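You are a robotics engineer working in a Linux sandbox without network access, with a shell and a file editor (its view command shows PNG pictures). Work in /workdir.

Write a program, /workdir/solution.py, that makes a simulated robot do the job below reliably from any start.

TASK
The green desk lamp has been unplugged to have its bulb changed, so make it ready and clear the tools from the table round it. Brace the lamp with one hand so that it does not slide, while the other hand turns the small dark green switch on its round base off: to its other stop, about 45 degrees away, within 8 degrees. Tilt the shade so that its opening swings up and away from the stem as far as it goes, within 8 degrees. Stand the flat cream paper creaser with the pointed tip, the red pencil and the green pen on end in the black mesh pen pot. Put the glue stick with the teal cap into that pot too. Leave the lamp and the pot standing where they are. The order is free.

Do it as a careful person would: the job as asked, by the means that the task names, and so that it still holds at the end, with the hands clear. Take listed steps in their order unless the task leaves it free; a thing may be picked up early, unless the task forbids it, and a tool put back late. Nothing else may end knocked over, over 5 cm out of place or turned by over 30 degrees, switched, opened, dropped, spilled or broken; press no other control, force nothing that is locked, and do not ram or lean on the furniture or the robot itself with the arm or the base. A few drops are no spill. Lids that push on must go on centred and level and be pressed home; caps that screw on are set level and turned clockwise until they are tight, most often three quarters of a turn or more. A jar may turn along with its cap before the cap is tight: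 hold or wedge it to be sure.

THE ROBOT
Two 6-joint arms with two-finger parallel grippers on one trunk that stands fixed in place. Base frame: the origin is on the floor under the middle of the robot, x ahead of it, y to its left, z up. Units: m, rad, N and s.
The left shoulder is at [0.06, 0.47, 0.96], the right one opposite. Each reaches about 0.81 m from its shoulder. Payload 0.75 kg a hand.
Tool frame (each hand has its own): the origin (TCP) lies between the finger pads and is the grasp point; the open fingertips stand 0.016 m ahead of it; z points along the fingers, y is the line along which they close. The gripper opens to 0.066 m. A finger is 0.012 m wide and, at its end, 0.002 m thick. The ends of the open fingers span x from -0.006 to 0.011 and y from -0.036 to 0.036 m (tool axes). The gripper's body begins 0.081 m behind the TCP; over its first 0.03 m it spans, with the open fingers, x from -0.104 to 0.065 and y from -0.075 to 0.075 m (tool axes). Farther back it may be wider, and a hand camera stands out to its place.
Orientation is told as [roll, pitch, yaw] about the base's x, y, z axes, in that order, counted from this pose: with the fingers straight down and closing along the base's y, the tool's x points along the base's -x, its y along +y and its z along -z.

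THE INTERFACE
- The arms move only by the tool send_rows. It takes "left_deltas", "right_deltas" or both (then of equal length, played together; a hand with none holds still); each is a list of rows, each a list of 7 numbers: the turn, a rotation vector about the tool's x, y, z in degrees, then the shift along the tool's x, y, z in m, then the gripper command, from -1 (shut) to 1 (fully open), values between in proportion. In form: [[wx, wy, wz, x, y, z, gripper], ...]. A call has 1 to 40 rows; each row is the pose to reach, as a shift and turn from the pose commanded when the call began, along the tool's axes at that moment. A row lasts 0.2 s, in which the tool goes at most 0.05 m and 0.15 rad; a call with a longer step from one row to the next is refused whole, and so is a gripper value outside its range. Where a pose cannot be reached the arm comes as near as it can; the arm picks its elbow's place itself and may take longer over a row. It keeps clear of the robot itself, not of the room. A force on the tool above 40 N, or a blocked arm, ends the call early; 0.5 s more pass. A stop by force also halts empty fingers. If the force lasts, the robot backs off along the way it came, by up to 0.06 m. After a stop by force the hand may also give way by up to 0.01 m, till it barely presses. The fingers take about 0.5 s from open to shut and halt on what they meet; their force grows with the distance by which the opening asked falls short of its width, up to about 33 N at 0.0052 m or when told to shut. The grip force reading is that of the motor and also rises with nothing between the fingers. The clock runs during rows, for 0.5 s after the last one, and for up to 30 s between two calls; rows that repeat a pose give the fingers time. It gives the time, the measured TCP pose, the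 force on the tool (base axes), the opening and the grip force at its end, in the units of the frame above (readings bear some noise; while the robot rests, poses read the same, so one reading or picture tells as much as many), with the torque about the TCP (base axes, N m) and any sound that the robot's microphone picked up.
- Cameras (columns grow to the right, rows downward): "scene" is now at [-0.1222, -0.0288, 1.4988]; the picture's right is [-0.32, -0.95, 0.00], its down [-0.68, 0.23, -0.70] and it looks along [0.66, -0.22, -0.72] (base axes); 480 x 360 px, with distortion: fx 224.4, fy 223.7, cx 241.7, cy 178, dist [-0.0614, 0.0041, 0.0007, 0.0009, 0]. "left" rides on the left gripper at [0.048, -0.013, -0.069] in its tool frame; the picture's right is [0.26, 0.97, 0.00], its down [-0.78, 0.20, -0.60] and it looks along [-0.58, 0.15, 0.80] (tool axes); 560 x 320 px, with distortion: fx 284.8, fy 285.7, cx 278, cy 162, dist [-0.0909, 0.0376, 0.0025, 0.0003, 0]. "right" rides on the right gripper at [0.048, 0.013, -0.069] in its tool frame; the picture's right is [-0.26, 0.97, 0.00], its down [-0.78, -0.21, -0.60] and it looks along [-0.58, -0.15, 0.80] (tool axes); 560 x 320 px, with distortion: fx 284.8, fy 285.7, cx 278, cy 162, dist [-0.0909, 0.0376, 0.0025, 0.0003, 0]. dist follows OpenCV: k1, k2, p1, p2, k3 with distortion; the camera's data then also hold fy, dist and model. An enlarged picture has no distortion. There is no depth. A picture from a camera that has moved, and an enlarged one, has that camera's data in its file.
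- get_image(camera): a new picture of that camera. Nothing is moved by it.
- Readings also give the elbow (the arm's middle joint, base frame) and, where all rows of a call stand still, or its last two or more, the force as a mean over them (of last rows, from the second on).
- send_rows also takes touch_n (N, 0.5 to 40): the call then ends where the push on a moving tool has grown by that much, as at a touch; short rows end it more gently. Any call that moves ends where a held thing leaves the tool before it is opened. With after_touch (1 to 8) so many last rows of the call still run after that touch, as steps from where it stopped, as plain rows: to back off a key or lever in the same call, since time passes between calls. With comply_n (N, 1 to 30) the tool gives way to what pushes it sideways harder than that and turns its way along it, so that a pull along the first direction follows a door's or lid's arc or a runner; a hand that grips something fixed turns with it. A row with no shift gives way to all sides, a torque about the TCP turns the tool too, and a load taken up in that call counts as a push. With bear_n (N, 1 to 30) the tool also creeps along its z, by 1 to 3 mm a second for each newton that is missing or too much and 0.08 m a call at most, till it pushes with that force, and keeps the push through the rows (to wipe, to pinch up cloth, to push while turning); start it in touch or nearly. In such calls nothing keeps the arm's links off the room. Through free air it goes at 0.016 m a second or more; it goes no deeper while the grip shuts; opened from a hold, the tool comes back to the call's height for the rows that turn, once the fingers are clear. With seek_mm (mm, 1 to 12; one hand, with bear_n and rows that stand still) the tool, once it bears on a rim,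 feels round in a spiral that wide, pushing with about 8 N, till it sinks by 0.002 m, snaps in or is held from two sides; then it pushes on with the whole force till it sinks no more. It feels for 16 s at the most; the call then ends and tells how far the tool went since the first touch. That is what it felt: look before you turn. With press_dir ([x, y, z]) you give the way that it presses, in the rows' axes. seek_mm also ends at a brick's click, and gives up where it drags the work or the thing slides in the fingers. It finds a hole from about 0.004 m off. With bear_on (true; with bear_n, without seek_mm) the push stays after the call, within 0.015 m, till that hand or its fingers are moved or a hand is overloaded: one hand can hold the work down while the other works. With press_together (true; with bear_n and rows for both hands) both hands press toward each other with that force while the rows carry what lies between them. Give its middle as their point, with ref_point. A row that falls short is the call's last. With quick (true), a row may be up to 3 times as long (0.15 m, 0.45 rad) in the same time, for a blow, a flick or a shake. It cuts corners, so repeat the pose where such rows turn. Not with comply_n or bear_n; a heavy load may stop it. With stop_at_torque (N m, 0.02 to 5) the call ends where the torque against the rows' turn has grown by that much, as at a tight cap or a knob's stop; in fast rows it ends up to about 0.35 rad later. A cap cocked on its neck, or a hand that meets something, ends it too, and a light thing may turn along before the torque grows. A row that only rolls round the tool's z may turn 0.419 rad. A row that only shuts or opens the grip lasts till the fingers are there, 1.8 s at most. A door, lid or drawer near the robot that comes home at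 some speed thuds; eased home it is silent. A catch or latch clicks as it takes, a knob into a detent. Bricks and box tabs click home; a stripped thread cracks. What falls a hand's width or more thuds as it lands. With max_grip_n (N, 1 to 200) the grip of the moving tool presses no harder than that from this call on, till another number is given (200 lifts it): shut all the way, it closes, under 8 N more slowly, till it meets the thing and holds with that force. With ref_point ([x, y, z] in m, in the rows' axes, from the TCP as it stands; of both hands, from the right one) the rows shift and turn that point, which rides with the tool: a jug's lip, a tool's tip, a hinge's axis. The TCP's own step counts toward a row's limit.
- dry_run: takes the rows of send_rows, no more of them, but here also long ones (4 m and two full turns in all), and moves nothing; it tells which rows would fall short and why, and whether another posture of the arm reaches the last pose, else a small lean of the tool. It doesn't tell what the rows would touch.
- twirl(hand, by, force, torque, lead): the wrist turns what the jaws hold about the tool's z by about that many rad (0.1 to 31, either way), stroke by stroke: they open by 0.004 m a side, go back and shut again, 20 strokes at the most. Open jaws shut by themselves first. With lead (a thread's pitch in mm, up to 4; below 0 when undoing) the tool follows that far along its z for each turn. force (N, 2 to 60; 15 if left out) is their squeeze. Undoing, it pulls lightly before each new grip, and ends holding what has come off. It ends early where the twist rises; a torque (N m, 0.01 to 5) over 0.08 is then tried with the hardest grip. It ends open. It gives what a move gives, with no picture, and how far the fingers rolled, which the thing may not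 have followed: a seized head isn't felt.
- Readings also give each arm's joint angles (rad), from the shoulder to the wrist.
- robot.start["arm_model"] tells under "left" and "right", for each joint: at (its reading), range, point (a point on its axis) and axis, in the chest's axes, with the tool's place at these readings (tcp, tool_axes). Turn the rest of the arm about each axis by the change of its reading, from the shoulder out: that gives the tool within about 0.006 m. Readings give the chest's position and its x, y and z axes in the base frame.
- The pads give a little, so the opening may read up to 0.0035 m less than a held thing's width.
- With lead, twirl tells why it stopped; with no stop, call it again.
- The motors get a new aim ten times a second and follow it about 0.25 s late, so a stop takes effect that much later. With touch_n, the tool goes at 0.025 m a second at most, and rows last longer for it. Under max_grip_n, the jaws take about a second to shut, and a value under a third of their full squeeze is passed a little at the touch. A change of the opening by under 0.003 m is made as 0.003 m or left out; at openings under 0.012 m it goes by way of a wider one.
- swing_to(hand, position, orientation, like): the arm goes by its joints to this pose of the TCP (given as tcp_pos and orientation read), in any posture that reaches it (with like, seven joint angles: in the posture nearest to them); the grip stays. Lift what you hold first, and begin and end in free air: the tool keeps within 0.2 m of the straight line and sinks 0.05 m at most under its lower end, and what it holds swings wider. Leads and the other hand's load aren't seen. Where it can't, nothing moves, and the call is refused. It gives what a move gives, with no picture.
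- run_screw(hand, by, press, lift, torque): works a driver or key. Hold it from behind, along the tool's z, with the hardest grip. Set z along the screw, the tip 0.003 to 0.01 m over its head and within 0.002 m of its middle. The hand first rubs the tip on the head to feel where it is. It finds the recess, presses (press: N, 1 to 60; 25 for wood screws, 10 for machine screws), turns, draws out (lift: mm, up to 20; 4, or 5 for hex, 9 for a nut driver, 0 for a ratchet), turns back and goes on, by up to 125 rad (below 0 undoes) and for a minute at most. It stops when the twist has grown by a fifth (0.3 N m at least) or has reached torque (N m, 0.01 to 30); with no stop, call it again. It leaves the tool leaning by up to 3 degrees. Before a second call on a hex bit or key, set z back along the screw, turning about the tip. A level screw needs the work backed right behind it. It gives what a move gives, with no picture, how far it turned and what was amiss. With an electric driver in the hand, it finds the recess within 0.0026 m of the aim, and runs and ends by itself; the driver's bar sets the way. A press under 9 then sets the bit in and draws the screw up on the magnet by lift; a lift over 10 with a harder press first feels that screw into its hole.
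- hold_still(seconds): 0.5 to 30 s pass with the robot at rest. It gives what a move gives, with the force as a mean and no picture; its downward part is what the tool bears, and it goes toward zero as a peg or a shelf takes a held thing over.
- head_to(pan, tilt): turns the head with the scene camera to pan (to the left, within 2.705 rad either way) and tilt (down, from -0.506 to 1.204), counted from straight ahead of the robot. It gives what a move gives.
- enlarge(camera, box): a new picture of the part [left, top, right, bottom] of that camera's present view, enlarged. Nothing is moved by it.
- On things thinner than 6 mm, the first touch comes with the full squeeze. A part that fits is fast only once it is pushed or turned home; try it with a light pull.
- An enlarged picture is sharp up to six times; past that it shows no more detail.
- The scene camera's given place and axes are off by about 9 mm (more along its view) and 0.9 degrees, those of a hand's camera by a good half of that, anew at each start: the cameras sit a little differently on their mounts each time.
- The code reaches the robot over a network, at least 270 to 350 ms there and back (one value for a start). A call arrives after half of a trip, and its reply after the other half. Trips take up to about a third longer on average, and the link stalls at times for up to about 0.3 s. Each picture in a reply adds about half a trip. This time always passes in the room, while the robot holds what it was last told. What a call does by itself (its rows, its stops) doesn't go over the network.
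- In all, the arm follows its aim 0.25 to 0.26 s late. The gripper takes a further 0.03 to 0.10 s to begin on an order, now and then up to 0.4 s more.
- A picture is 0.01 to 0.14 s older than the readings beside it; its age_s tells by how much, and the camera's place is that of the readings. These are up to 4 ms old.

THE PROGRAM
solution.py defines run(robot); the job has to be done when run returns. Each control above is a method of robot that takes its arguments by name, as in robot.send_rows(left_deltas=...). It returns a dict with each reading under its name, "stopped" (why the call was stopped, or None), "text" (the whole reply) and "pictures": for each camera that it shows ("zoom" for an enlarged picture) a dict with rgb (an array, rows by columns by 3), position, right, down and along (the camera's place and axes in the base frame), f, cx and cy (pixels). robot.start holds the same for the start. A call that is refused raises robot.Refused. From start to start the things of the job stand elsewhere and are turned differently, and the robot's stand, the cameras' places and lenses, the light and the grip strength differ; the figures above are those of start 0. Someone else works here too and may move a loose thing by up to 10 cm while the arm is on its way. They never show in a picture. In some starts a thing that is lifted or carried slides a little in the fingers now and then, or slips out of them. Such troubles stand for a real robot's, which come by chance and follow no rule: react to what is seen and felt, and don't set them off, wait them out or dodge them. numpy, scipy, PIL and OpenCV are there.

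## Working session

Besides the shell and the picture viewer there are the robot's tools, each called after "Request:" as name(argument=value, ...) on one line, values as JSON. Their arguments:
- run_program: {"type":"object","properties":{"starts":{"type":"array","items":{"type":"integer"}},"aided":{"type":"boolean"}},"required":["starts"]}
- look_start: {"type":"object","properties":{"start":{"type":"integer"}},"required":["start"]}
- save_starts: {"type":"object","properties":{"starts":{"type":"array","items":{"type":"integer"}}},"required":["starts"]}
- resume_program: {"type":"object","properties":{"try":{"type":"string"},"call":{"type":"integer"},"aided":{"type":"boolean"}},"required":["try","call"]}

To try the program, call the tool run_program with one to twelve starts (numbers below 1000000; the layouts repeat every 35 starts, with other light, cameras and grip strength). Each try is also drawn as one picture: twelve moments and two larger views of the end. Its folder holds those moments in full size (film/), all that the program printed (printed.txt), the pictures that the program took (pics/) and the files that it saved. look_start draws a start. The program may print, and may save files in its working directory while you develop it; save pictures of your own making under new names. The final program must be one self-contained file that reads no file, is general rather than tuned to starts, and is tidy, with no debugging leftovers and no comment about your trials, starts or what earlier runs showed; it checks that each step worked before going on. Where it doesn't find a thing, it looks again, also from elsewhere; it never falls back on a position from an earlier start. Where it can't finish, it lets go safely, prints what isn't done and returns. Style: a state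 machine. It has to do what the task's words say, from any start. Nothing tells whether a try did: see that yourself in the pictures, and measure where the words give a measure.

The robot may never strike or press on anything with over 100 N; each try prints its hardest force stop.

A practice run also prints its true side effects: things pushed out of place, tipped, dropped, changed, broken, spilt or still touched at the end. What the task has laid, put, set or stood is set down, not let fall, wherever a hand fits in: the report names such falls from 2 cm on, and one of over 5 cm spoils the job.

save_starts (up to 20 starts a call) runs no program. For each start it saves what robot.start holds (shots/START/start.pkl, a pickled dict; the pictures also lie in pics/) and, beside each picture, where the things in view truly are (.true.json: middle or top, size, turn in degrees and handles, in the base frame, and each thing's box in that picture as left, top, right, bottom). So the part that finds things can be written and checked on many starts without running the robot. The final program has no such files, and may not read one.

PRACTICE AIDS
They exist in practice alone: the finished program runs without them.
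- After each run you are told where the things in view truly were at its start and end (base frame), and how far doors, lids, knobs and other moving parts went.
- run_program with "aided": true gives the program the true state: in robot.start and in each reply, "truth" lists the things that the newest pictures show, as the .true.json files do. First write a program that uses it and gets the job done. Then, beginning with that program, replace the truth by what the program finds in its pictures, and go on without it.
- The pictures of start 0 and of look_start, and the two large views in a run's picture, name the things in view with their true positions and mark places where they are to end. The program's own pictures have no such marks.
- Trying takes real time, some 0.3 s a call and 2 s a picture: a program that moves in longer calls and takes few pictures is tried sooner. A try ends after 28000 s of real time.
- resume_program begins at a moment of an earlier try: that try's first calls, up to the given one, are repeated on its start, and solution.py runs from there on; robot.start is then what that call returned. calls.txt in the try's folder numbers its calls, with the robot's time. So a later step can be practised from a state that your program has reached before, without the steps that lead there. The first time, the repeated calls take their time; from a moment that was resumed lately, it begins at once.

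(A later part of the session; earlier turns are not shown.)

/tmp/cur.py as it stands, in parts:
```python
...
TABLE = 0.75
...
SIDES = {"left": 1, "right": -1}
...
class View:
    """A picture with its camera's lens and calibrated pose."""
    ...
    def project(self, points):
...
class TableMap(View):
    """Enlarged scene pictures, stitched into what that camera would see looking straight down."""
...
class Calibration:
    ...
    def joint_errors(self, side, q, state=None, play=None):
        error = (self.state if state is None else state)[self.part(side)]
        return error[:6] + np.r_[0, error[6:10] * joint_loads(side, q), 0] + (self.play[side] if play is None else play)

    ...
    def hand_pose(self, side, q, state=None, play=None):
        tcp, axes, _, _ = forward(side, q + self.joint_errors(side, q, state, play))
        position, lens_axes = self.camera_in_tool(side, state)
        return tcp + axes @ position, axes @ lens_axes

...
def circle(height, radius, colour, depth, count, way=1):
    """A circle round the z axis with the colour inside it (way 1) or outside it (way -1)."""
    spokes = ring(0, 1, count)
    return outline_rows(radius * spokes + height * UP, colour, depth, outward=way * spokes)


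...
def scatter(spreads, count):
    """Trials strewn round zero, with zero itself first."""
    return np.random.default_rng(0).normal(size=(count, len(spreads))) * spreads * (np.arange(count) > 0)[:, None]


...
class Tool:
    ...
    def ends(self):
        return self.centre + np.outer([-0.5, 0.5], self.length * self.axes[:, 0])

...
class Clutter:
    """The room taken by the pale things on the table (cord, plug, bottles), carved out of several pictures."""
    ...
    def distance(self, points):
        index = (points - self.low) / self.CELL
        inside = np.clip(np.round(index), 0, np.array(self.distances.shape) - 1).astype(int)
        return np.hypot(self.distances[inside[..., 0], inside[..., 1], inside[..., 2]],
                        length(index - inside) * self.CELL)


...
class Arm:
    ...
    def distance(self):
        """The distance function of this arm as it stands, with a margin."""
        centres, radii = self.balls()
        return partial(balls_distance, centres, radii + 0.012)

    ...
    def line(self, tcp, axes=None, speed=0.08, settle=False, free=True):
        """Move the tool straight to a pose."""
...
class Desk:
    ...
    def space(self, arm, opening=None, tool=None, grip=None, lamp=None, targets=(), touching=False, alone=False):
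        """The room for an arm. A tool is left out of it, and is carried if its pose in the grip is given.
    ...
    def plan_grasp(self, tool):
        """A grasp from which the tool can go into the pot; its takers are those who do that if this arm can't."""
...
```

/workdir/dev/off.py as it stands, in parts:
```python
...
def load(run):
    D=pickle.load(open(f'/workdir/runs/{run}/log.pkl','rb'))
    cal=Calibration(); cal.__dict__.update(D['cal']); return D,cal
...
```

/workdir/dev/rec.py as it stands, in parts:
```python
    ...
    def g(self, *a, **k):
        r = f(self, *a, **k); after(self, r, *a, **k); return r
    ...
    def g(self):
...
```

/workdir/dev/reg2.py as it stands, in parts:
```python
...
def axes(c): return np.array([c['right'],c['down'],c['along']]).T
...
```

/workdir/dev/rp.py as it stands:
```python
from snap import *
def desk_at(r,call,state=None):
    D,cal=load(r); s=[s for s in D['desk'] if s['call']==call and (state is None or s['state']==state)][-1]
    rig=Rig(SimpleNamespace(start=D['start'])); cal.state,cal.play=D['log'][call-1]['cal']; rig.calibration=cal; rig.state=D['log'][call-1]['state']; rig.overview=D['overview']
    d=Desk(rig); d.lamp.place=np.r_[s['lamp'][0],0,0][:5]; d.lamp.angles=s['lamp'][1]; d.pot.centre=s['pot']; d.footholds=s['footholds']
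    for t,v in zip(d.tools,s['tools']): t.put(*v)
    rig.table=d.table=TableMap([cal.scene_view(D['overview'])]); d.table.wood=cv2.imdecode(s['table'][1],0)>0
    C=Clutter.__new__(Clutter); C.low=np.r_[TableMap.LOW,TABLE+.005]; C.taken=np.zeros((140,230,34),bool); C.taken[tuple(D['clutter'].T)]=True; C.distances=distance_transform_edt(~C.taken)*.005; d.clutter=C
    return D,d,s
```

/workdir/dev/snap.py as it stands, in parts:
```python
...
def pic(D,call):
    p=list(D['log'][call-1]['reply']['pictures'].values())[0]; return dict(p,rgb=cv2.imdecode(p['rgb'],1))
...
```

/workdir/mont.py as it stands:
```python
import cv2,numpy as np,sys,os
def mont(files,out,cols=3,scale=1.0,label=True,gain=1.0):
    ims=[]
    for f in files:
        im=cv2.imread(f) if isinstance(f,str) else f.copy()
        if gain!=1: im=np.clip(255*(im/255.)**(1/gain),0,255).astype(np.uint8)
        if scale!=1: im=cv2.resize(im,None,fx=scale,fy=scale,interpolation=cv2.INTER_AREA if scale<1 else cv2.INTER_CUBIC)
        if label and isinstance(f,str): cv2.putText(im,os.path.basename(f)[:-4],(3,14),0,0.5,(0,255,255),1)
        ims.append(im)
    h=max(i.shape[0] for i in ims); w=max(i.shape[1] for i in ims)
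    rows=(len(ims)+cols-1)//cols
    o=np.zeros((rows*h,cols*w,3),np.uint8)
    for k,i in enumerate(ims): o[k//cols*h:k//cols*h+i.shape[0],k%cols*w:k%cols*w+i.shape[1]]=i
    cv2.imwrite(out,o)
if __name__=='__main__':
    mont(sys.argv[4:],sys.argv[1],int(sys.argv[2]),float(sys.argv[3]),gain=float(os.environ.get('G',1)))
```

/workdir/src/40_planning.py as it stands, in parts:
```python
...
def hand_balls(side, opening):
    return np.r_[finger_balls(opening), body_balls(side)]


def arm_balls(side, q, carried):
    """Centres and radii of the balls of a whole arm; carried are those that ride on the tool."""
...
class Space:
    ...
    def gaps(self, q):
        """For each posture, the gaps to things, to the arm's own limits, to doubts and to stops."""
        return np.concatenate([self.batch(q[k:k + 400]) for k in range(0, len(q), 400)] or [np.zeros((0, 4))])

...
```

Request:
run_program(starts=[319,284,354], aided=true)

```text
start 319: the program ran to its end; ended at 789 s after 287 calls; force stops 0; side effects: none; picture: runs/042_start319/film.png
truly, at the start (base frame, m): green desk lamp middle [0.547, -0.035, 0.941], turned 135.0 degrees; lamp shade middle [0.559, 0.005, 1.062], turned to 2.5 degrees (shut -35.0, open 20.0); bone folder middle [0.536, -0.206, 0.752], turned 169.0 degrees; pen pot middle [0.446, 0.203, 0.799], turned -104.0 degrees; pencil middle [0.379, 0.286, 0.754], turned -89.0 degrees; pen middle [0.299, -0.056, 0.755], turned -103.0 degrees; glue stick middle [0.382, -0.158, 0.798], turned -94.0 degrees
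truly, at the end (base frame, m): green desk lamp middle [0.542, -0.029, 0.941], turned 141.0 degrees; lamp switch middle [0.615, -0.059, 0.783], turned to -0.0 degrees (shut 0.0, open 45.0); lamp shade middle [0.571, 0.038, 1.096], turned to -34.7 degrees (shut -35.0, open 20.0); bone folder middle [0.442, 0.207, 0.831], turned 22.0 degrees; pen pot middle [0.446, 0.203, 0.799], turned -104.0 degrees; pencil middle [0.468, 0.186, 0.834], turned 120.0 degrees; pen middle [0.433, 0.202, 0.813], turned 64.0 degrees; glue stick middle [0.448, 0.187, 0.802], turned 112.0 degrees
truly, parts that move: lamp shade turns from -35 (shut) to 20 (open) degrees: 2.5 at the start, -35 to 2.9 on the way, -34.7 at the end; lamp switch turns from 0 (shut) to 45 (open) degrees: 45 at the start, 0 to 45 on the way, -0 at the end; glue gun trigger slides from 0 (shut) to 12 (open) mm: -0 at the start, -0 to -0 on the way, -0 at the end; glue gun switch slides from 0 (shut) to 7 (open) mm: 0 at the start, 0 to 0 on the way, 0 at the end
Setback in enter: the pen did not pass the pot's mouth freely.
The job is done.

start 284: the program ran to its end; ended at 765 s after 268 calls; force stops 0; side effects: none; picture: runs/042_start284/film.png
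truly, at the start (base frame, m): green desk lamp middle [0.547, -0.035, 0.941], turned 135.0 degrees; lamp shade middle [0.559, 0.005, 1.062], turned to 2.5 degrees (shut -35.0, open 20.0); bone folder middle [0.536, -0.206, 0.752], turned 169.0 degrees; pen pot middle [0.446, 0.203, 0.799], turned -104.0 degrees; pencil middle [0.379, 0.286, 0.754], turned -89.0 degrees; pen middle [0.299, -0.056, 0.755], turned -103.0 degrees; glue stick middle [0.382, -0.158, 0.798], turned -94.0 degrees
truly, at the end (base frame, m): green desk lamp middle [0.545, -0.032, 0.941], turned 137.0 degrees; lamp switch middle [0.615, -0.067, 0.783], turned to -0.0 degrees (shut 0.0, open 45.0); lamp shade middle [0.579, 0.032, 1.096], turned to -34.7 degrees (shut -35.0, open 20.0); bone folder middle [0.432, 0.217, 0.826], turned -86.0 degrees; pen pot middle [0.446, 0.203, 0.799], turned -104.0 degrees; pencil middle [0.431, 0.201, 0.825], turned -6.0 degrees; pen middle [0.454, 0.203, 0.812], turned 135.0 degrees; glue stick middle [0.467, 0.214, 0.802], turned -134.0 degrees
truly, parts that move: lamp shade turns from -35 (shut) to 20 (open) degrees: 2.5 at the start, -35 to 3 on the way, -34.7 at the end; lamp switch turns from 0 (shut) to 45 (open) degrees: 45 at the start, 0 to 45 on the way, -0 at the end; glue gun trigger slides from 0 (shut) to 12 (open) mm: -0 at the start, -0 to -0 on the way, -0 at the end
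The job is done.

start 354: the program ran to its end; ended at 866 s after 313 calls; force stops 0; side effects: none; picture: runs/042_start354/film.png
truly, at the start (base frame, m): green desk lamp middle [0.547, -0.035, 0.941], turned 135.0 degrees; lamp shade middle [0.559, 0.005, 1.062], turned to 2.5 degrees (shut -35.0, open 20.0); bone folder middle [0.536, -0.206, 0.752], turned 169.0 degrees; pen pot middle [0.446, 0.203, 0.799], turned -104.0 degrees; pencil middle [0.379, 0.286, 0.754], turned -89.0 degrees; pen middle [0.299, -0.056, 0.755], turned -103.0 degrees; glue stick middle [0.382, -0.158, 0.798], turned -94.0 degrees
truly, at the end (base frame, m): green desk lamp middle [0.547, -0.035, 0.941], turned 136.0 degrees; lamp switch middle [0.616, -0.071, 0.783], turned to -0.0 degrees (shut 0.0, open 45.0); lamp shade middle [0.582, 0.029, 1.096], turned to -34.7 degrees (shut -35.0, open 20.0); bone folder middle [0.445, 0.228, 0.838], turned 35.0 degrees; pen pot middle [0.446, 0.203, 0.799], turned -104.0 degrees; pencil middle [0.464, 0.188, 0.829], turned 88.0 degrees; pen middle [0.436, 0.202, 0.812], turned 58.0 degrees; glue stick middle [0.448, 0.189, 0.802], turned 116.0 degrees
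truly, parts that move: lamp shade turns from -35 (shut) to 20 (open) degrees: 2.5 at the start, -35 to 3 on the way, -34.7 at the end; lamp switch turns from 0 (shut) to 45 (open) degrees: 45 at the start, 0 to 45 on the way, -0 at the end; glue gun trigger slides from 0 (shut) to 12 (open) mm: -0 at the start, -0 to -0 on the way, -0 at the end; glue gun switch slides from 0 (shut) to 7 (open) mm: 0 at the start, 0 to 0 on the way, 0 at the end
Setback in take: the left arm was stopped: stopped in row 9 (left hand): the held thing left the tool; the commanded pose is now the measured one.
Setback in take: the left arm was stopped: stopped in row 9 (left hand): the held thing left the tool; the commanded pose is now the measured one.
The job is done.
```

```bash
cd /workdir && cp dev/final_040.py solution.py && for s in 319 284 354; do echo "== $s"; grep -A40 "== reach paper" runs/042_start$s/notes.txt | grep -E "reach|take|grasp|lift|near|open|put_down|aim" | sed 's/  */ /g' | cut -c1-160 | head -14; done; cat dev/snap.py | head -40
```

```text
== 319
#196 == reach paper creaser t538 cpu111 mb335
#196 grasp r az-11 t15 -0.57 relay [48,0,3]
#197 r open 0.04 0.04
#200 near paper creaser c0.92 s1.74 [537,-208,752] [-0.98 0.2 0. ] [-1,0,0] T[536,-206,752] y169 t0
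#200 == take paper creaser t565 cpu123 mb336
#203 r open 0.00 0.02
#203 lift [0,-40,5]
#207 == put_down paper creaser t580 cpu125 mb336
#214 r open 0.04 0.04
#219 == reach paper creaser t617 cpu133 mb336
#219 grasp l az-100 t30 3.88 [-46,0,45]
#220 l open 0.04 0.04
#223 near paper creaser c0.96 s3.00 [341,-28,752] [-0.17 -0.99 0. ] [-1,-1,0] T[339,-24,752] y-100 t0
#223 == take paper creaser t632 cpu136 mb336
== 284
#198 == reach paper creaser t549 cpu104 mb331
#198 grasp r az-166 t0 2.88 [-41,0,14]
#199 r open 0.04 0.04
#203 near paper creaser c0.79 s2.74 [537,-206,752] [-0.98 0.2 0. ] [-1,0,0] T[536,-206,752] y169 t0
#203 == take paper creaser t584 cpu121 mb331
#208 r open 0.00 0.02
#208 lift [-28,-28,5]
#212 == aim paper creaser t604 cpu122 mb331
#224 r open 0.04 0.04
== 354
#195 == reach paper creaser t531 cpu109 mb365
#195 grasp r az-12 t15 1.24 relay [62,0,-1]
#196 r open 0.04 0.04
#199 near paper creaser c0.94 s1.68 [535,-211,752] [-0.98 0.2 0. ] [0,0,0] T[536,-206,752] y169 t0
#199 == take paper creaser t560 cpu125 mb365
#202 r open 0.00 0.02
#202 lift [14,-14,5]
#206 == put_down paper creaser t574 cpu126 mb365
#214 r open 0.04 0.04
#219 == reach paper creaser t607 cpu132 mb365
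#219 grasp l az-80 t15 3.50 [-36,0,25]
#220 l open 0.04 0.04
#223 near paper creaser c0.97 s2.82 [341,-77,752] [-0.17 0.99 0. ] [0,-2,0] T[342,-72,752] y100 t0
#223 == take paper creaser t622 cpu136 mb365
from off import *
def pic(D,call):
    p=list(D['log'][call-1]['reply']['pictures'].values())[0]; return dict(p,rgb=cv2.imdecode(p['rgb'],1))
def views(D,s):
    return [View(pic(D,c) if c else dict(p,rgb=cv2.imdecode(p['rgb'],1)),pos,ax,cv2.imdecode(cl,0)) for c,pos,ax,cl,p in s['views']]
def truth_at(D,call,name):
    name=name.replace('paper creaser','bone folder').replace('pot','pen pot')
    for e in D['log'][call-1:max(call-4,0):-1]:
        for t in e['reply'].get('truth',[]):
            if t['name']==name: return t
TOOLS={t.name:t for t in the_tools()}
def outline_of(s): return Pot.OUTLINE if s['kind']=='pot' else Lamp.OUTLINES[s['name']] if s['kind']=='part' else TOOLS[s['name']].outline
def tile(v,outline,c,a,size=.13,out=320,more=None):
    im=(255*(v.rgb[...,::-1]/255.)**.6).astype(np.uint8); im[v.clear==0]=im[v.clear==0]*[1,.8,.8]+[0,0,0]
    im=draw(v,outline,c,a,im)
    if more: im=draw(v,outline,*more,im,col=(255,255,0))
    if v.size[0]==560: return cv2.resize(im,(out,out*320//560),interpolation=cv2.INTER_AREA)
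    return crop(im,v,c,size,out)
def show(items,size=.13,cols=4,out=320):
    ims=[]
    for r,call,kind,*name in items:
        D,cal=load(r); s=[s for s in D['snap'] if s['call']==call and s['kind']==kind and (not name or s['name']==name[0])][0]
        V=views(D,s); V=[v for k,v in enumerate(V) if k==0 or s['views'][k][0]!=s['views'][k-1][0]]
        for v in V[:2]:
            im=tile(v,outline_of(s),s['found']['centre'],s['found']['axes'],size,out); cv2.putText(im,f"{r[9:]} #{call}",(3,14),0,.5,(0,255,255),1); ims.append(im)
    mont(ims,'/workdir/v/a.png',cols)
```

```bash
cd /workdir/dev && cat > w1.py <<'E'
from rp import *
import matplotlib; matplotlib.use('Agg'); import matplotlib.pyplot as plt
fig,ax=plt.subplots(3,3,figsize=(17,15))
for i,(r,call) in enumerate([('042_start319',196),('042_start284',198),('042_start354',195)]):
    D,d,s=desk_at(r,call,'reach')
    P=d.clutter.low+np.argwhere(d.clutter.taken)*.005
    m=(P[:,0]>.38)&(P[:,0]<.68)&(P[:,1]<-.08)&(P[:,1]>-.34); P=P[m]; P=P[np.argsort(P[:,2])]
    t=d.tools[2]; g=d.plan_grasp(t)
    sp=d.space(g.arm,g.opening,t,touching=True,alone=True)
    print(r,g.merit,bool(g.takers),(sp.gaps(g.q)*1000).round(1).tolist())
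    c,rad=arm_balls(g.arm.side,g.q[2:3],hand_balls(g.arm.side,g.opening))
    e=t.ends()
    for a,(u,v) in zip(ax[i],[(1,0),(0,2),(1,2)]):
        a.scatter(P[:,u],P[:,v],c=P[:,2],s=30,marker='s',cmap='jet',vmin=.75,vmax=.86); a.plot(e[:,u],e[:,v],'k-',lw=3)
        for cc,rr in zip(c[0],rad): a.add_patch(plt.Circle((cc[u],cc[v]),rr,fill=False,lw=.4))
        a.set_aspect('equal'); lim=[(.38,.68),(-.08,-.34),(.74,.92)]; a.set_xlim(*lim[u]); a.set_ylim(*lim[v])
plt.tight_layout(); plt.savefig('/tmp/m.png',dpi=75)
E
time python3 w1.py
```

```text
Traceback (most recent call last):
  File "/workdir/dev/w1.py", line 2, in <module>
    import matplotlib; matplotlib.use('Agg'); import matplotlib.pyplot as plt
    ^^^^^^^^^^^^^^^^^
ModuleNotFoundError: No module named 'matplotlib'

real	0m0.597s
user	0m0.572s
sys	0m0.095s
```

View /tmp/m.png

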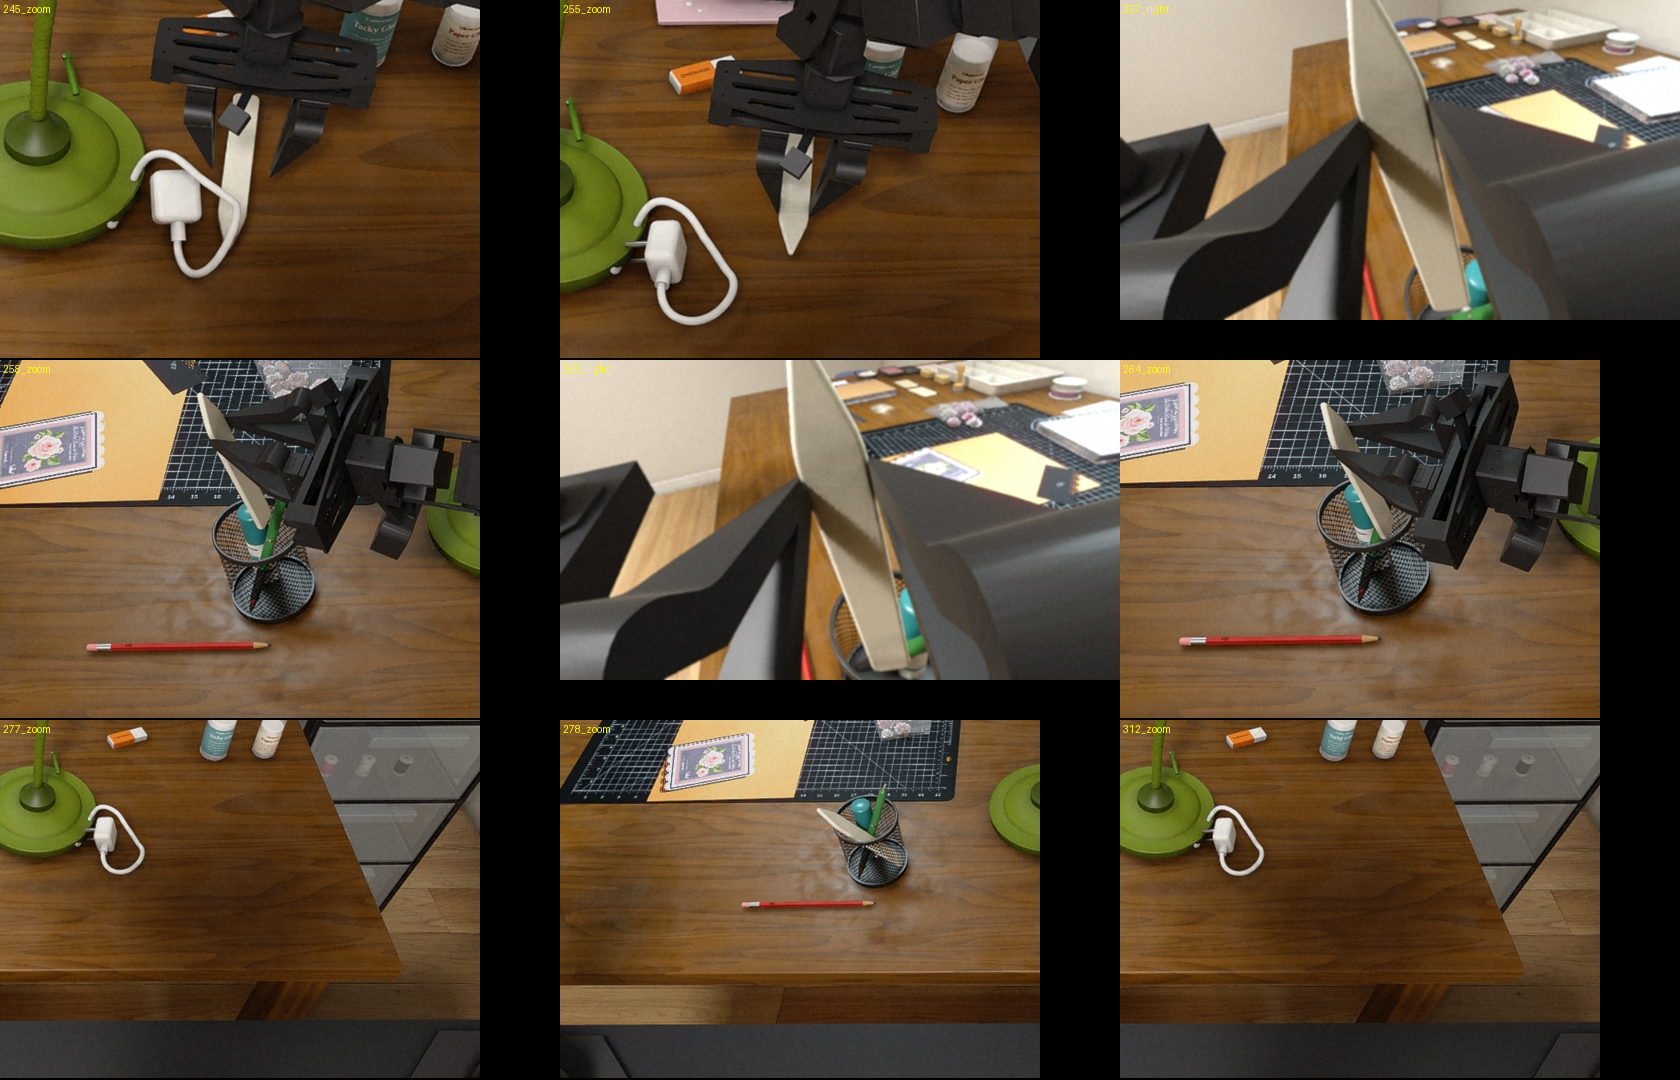

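```bash
cd /workdir/dev && cat > w1.py <<'E'
from rp import *
import sys
def panel(P,e,c,rad,u,v,mid,S=1700,N=480):
    im=np.full((N if v!=2 else N,N,3),255,np.uint8)
    def px(p):
        x=(p[u]-mid[u])*S*(-1 if u==1 else 1); y=(p[v]-mid[v])*S
        return int(N/2+x),int(N/2-y)
    for p in P:
        col=cv2.applyColorMap(np.uint8([[np.clip((p[2]-.75)/.11,0,1)*255]]),cv2.COLORMAP_JET)[0,0].tolist()
        x,y=px(p); cv2.rectangle(im,(x-4,y-4),(x+4,y+4),col,-1)
    cv2.line(im,px(e[0]),px(e[1]),(0,0,0),3)
    for cc,rr in zip(c,rad): cv2.circle(im,px(cc),int(rr*S),(120,120,120),1)
    return im
if __name__=='__main__':
  rows=[]
  for i,(r,call) in enumerate([('042_start319',196),('042_start284',198),('042_start354',195)]):
    D,d,s=desk_at(r,call,'reach')
    P=d.clutter.low+np.argwhere(d.clutter.taken)*.005
    m=(P[:,0]>.38)&(P[:,0]<.64)&(P[:,1]<-.08)&(P[:,1]>-.30); P=P[m]; P=P[np.argsort(P[:,2])]
    t=d.tools[2]; g=d.plan_grasp(t)
    sp=d.space(g.arm,g.opening,t,touching=True,alone=True)
    print(r,g.merit,bool(g.takers),(sp.gaps(g.q)*1000).round(1).tolist())
    c,rad=arm_balls(g.arm.side,g.q[2:3],hand_balls(g.arm.side,g.opening))
    rows.append(np.hstack([panel(P,t.ends(),c[0],rad,u,v,[.52,-.19,.85]) for u,v in [(1,0),(0,2),(1,2)]]))
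  cv2.imwrite('/tmp/m2.png',np.vstack(rows))
E
time python3 w1.py
```

```text
042_start319 -0.445231068831891 True [[48.2, 95.9, 32.8, 1000.0], [39.4, 92.6, 11.4, 1000.0], [27.8, 87.9, 3.0, 1000.0], [41.7, 87.0, 12.8, 1000.0], [54.2, 84.5, 30.6, 1000.0]]
042_start284 2.8813507359394133 False [[50.2, 46.2, 50.6, 1000.0], [40.2, 48.4, 35.9, 1000.0], [27.0, 49.3, 16.5, 1000.0], [40.9, 48.2, 40.3, 1000.0], [53.1, 45.6, 51.8, 1000.0]]
042_start354 1.6411033360324918 True [[48.9, 87.9, 46.3, 1000.0], [40.0, 84.5, 33.4, 1000.0], [27.8, 79.7, 19.5, 1000.0], [42.5, 78.9, 39.8, 1000.0], [55.2, 76.4, 59.5, 1000.0]]
real	0m54.063s
user	0m53.836s
sys	0m0.380s
```

View /tmp/m2.png

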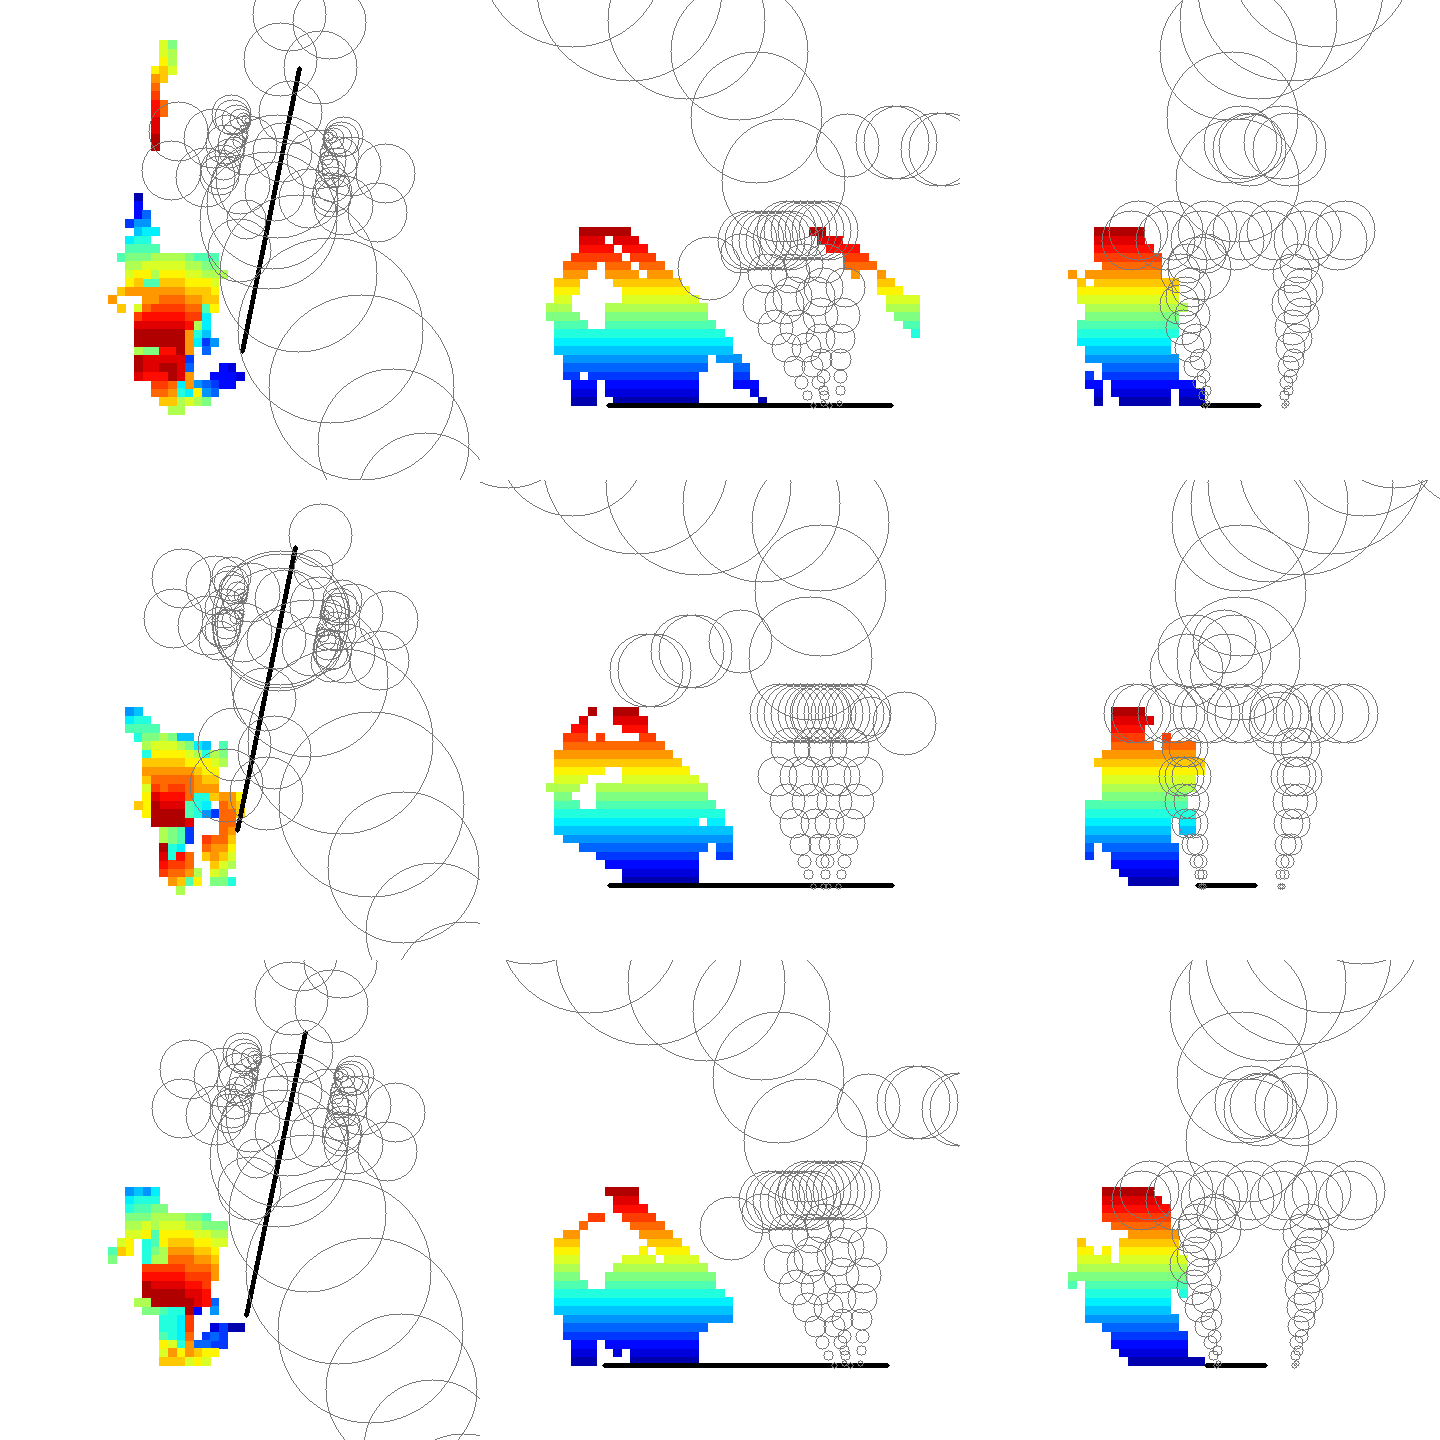

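```bash
cd /workdir/dev && cat off.py | head -30; cat > w2.py <<'E'
from snap import *
import glob,os
runs=[os.path.basename(os.path.dirname(p)) for p in sorted(glob.glob('/workdir/runs/0*/log.pkl')) if int(os.path.basename(os.path.dirname(p))[:3])>=20]
n=0
for r in runs:
    D,cal=load(r)
    if D.get('clutter') is None: continue
    C=Clutter.__new__(Clutter); C.low=np.r_[TableMap.LOW,TABLE+.005]; C.taken=np.zeros((140,230,34),bool); C.taken[tuple(D['clutter'].T)]=True; C.distances=distance_transform_edt(~C.taken)*.005
    out=[]; n+=1
    for s,nx in zip(D['desk'],D['desk'][1:]):
        if s['state'] not in('take','push','brace','put_down','insert'): continue
        best=1
        for e in D['log'][s['call']:nx['call']]:
            if e['control']!='send_rows': continue
            name=list(e['kw'])[0].split('_')[0]; side=SIDES[name]
            cal.state,cal.play=e['cal']; q=np.delete(np.array(e['state'][name+'_joint angles']),2); q=q+cal.joint_errors(side,q)
            c,rad=arm_balls(side,q[None],hand_balls(side,e['state'][name+'_opening']))
            best=min(best,(C.distance(c)-rad).min())
        if best<.012: out.append(f"{s['state']}:{s['task']}#{s['call']} {best*1000:.0f}")
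    if out: print(r,'L%d'%(int(r.split('start')[1])%35),out)
print(n)
E
time python3 w2.py
```

```text
import sys,glob,pickle,time; sys.path.insert(0,'/workdir')
from mont import mont
exec('\n'.join(open(f).read() for f in sorted(glob.glob('/workdir/src/[1-9]*.py'))))
np.set_printoptions(precision=3,suppress=True,linewidth=200)
def load(run):
    D=pickle.load(open(f'/workdir/runs/{run}/log.pkl','rb'))
    cal=Calibration(); cal.__dict__.update(D['cal']); return D,cal
def rq(e,h): return np.delete(np.array(e['state'][h+'_joint angles']),2)
def hand_pics(D):
    for k,e in enumerate(D['log']):
        if e['control']=='get_image' and e['kw']['camera'] in SIDES: h=e['kw']['camera']; yield k,e,h,e['reply']['pictures'][h]
def recal(run,verbose=True):
    """replay calibration offline"""
    D,old=load(run); cal=Calibration(); cal.mount=old.mount
    T=TableMap([cal.scene_view(t) for t in D['tiles']]); done=set(); V=[]; prev=None; msg=[]
    for k,e,h,p in hand_pics(D):
        s=SIDES[h]; q=rq(e,h)
        if s not in done: cal.fit_fingertips(s,[p]); done.add(s)
        if prev is not None and np.abs(q-prev).max()<1e-3: continue
        prev=q
        clear=View(p,*cal.camera_in_tool(s)).hide(finger_solids(e['state'][h+'_opening'])).clear
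        b=forward(s,q+cal.joint_errors(s,q))[0]
        ok=cal.register(s,q,p,clear,T,D['overview']); a=forward(s,q+cal.joint_errors(s,q))[0]
        msg.append(f"{h[0]}:{length(a-b)*1000:.1f}" if ok else h[0]+':FAIL'); V.append((s,q,p,clear,cal.play[s].copy(),ok))
    if verbose: print(run,' '.join(msg))
    return D,cal,[View(p,*cal.hand_pose(s,q,None,pl),c) for s,q,p,c,pl,ok in V]
def cached():
    C=pickle.load(open('/workdir/dev/recal.pkl','rb'))
    for r,(c,V) in C.items():
        D,cal=load(r); cal.__dict__.update(c)
021_start126 L21 ['take:pen#166 11', 'take:pencil#255 5', 'insert:pencil#265 4']
021_start128 L23 ['push:switch#113 9']
022_start137 L32 ['take:pencil#229 1']
025_start138 L33 ['take:paper creaser#197 -0']
025_start143 L3 ['take:glue stick#48 -2', 'take:pen#144 7']
034_start226 L16 ['take:glue stick#61 5']
042_start319 L4 ['push:switch#103 -10', 'take:paper creaser#200 -2']
51
real	0m10.598s
user	0m7.979s
sys	0m1.951s
```

```bash
cd /workdir/dev && cat > w3.py <<'E'
from rp import *
import sys
r=sys.argv[1]
D,cal=load(r)
calls=[k+1 for k,e in enumerate(D['log'][:D['desk'][1]['call']]) if e['control']=='get_image' and e['kw']['camera'] in SIDES]
cal.state,_=D['log'][D['desk'][1]['call']-1]['cal']
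P=np.r_[TableMap.LOW,TABLE+.005]+D['clutter']*.005
ims=[]; prev=None
for c in calls:
    e=D['log'][c-1]; h=e['kw']['camera']; q=rq(e,h)
    if prev is not None and np.abs(q-prev).max()<1e-3: continue
    prev=q
    v=View(pic(D,c),*cal.hand_pose(SIDES[h],q,play=D['log'][c]['cal'][1][SIDES[h]]))
    im=v.rgb[...,::-1].copy()
    ok=(P-v.position)@v.axes[:,2]>.05
    for p,x in zip(P[ok],v.project(P[ok])):
        ph=p[0]>.56 and p[0]<.64 and -.16<p[1]<-.12 and p[2]>.785
        if ph or np.random.rand()<.15: cv2.circle(im,tuple(int(a) for a in x),1 if ph else 0,(255,0,255) if ph else (255,128,0),-1)
    cv2.putText(im,f'{h} #{c}',(3,14),0,.5,(0,255,255),1); ims.append(im)
mont(ims,'/tmp/m2.png',3)
E
python3 w3.py 042_start319
```

```text
(no output)
```

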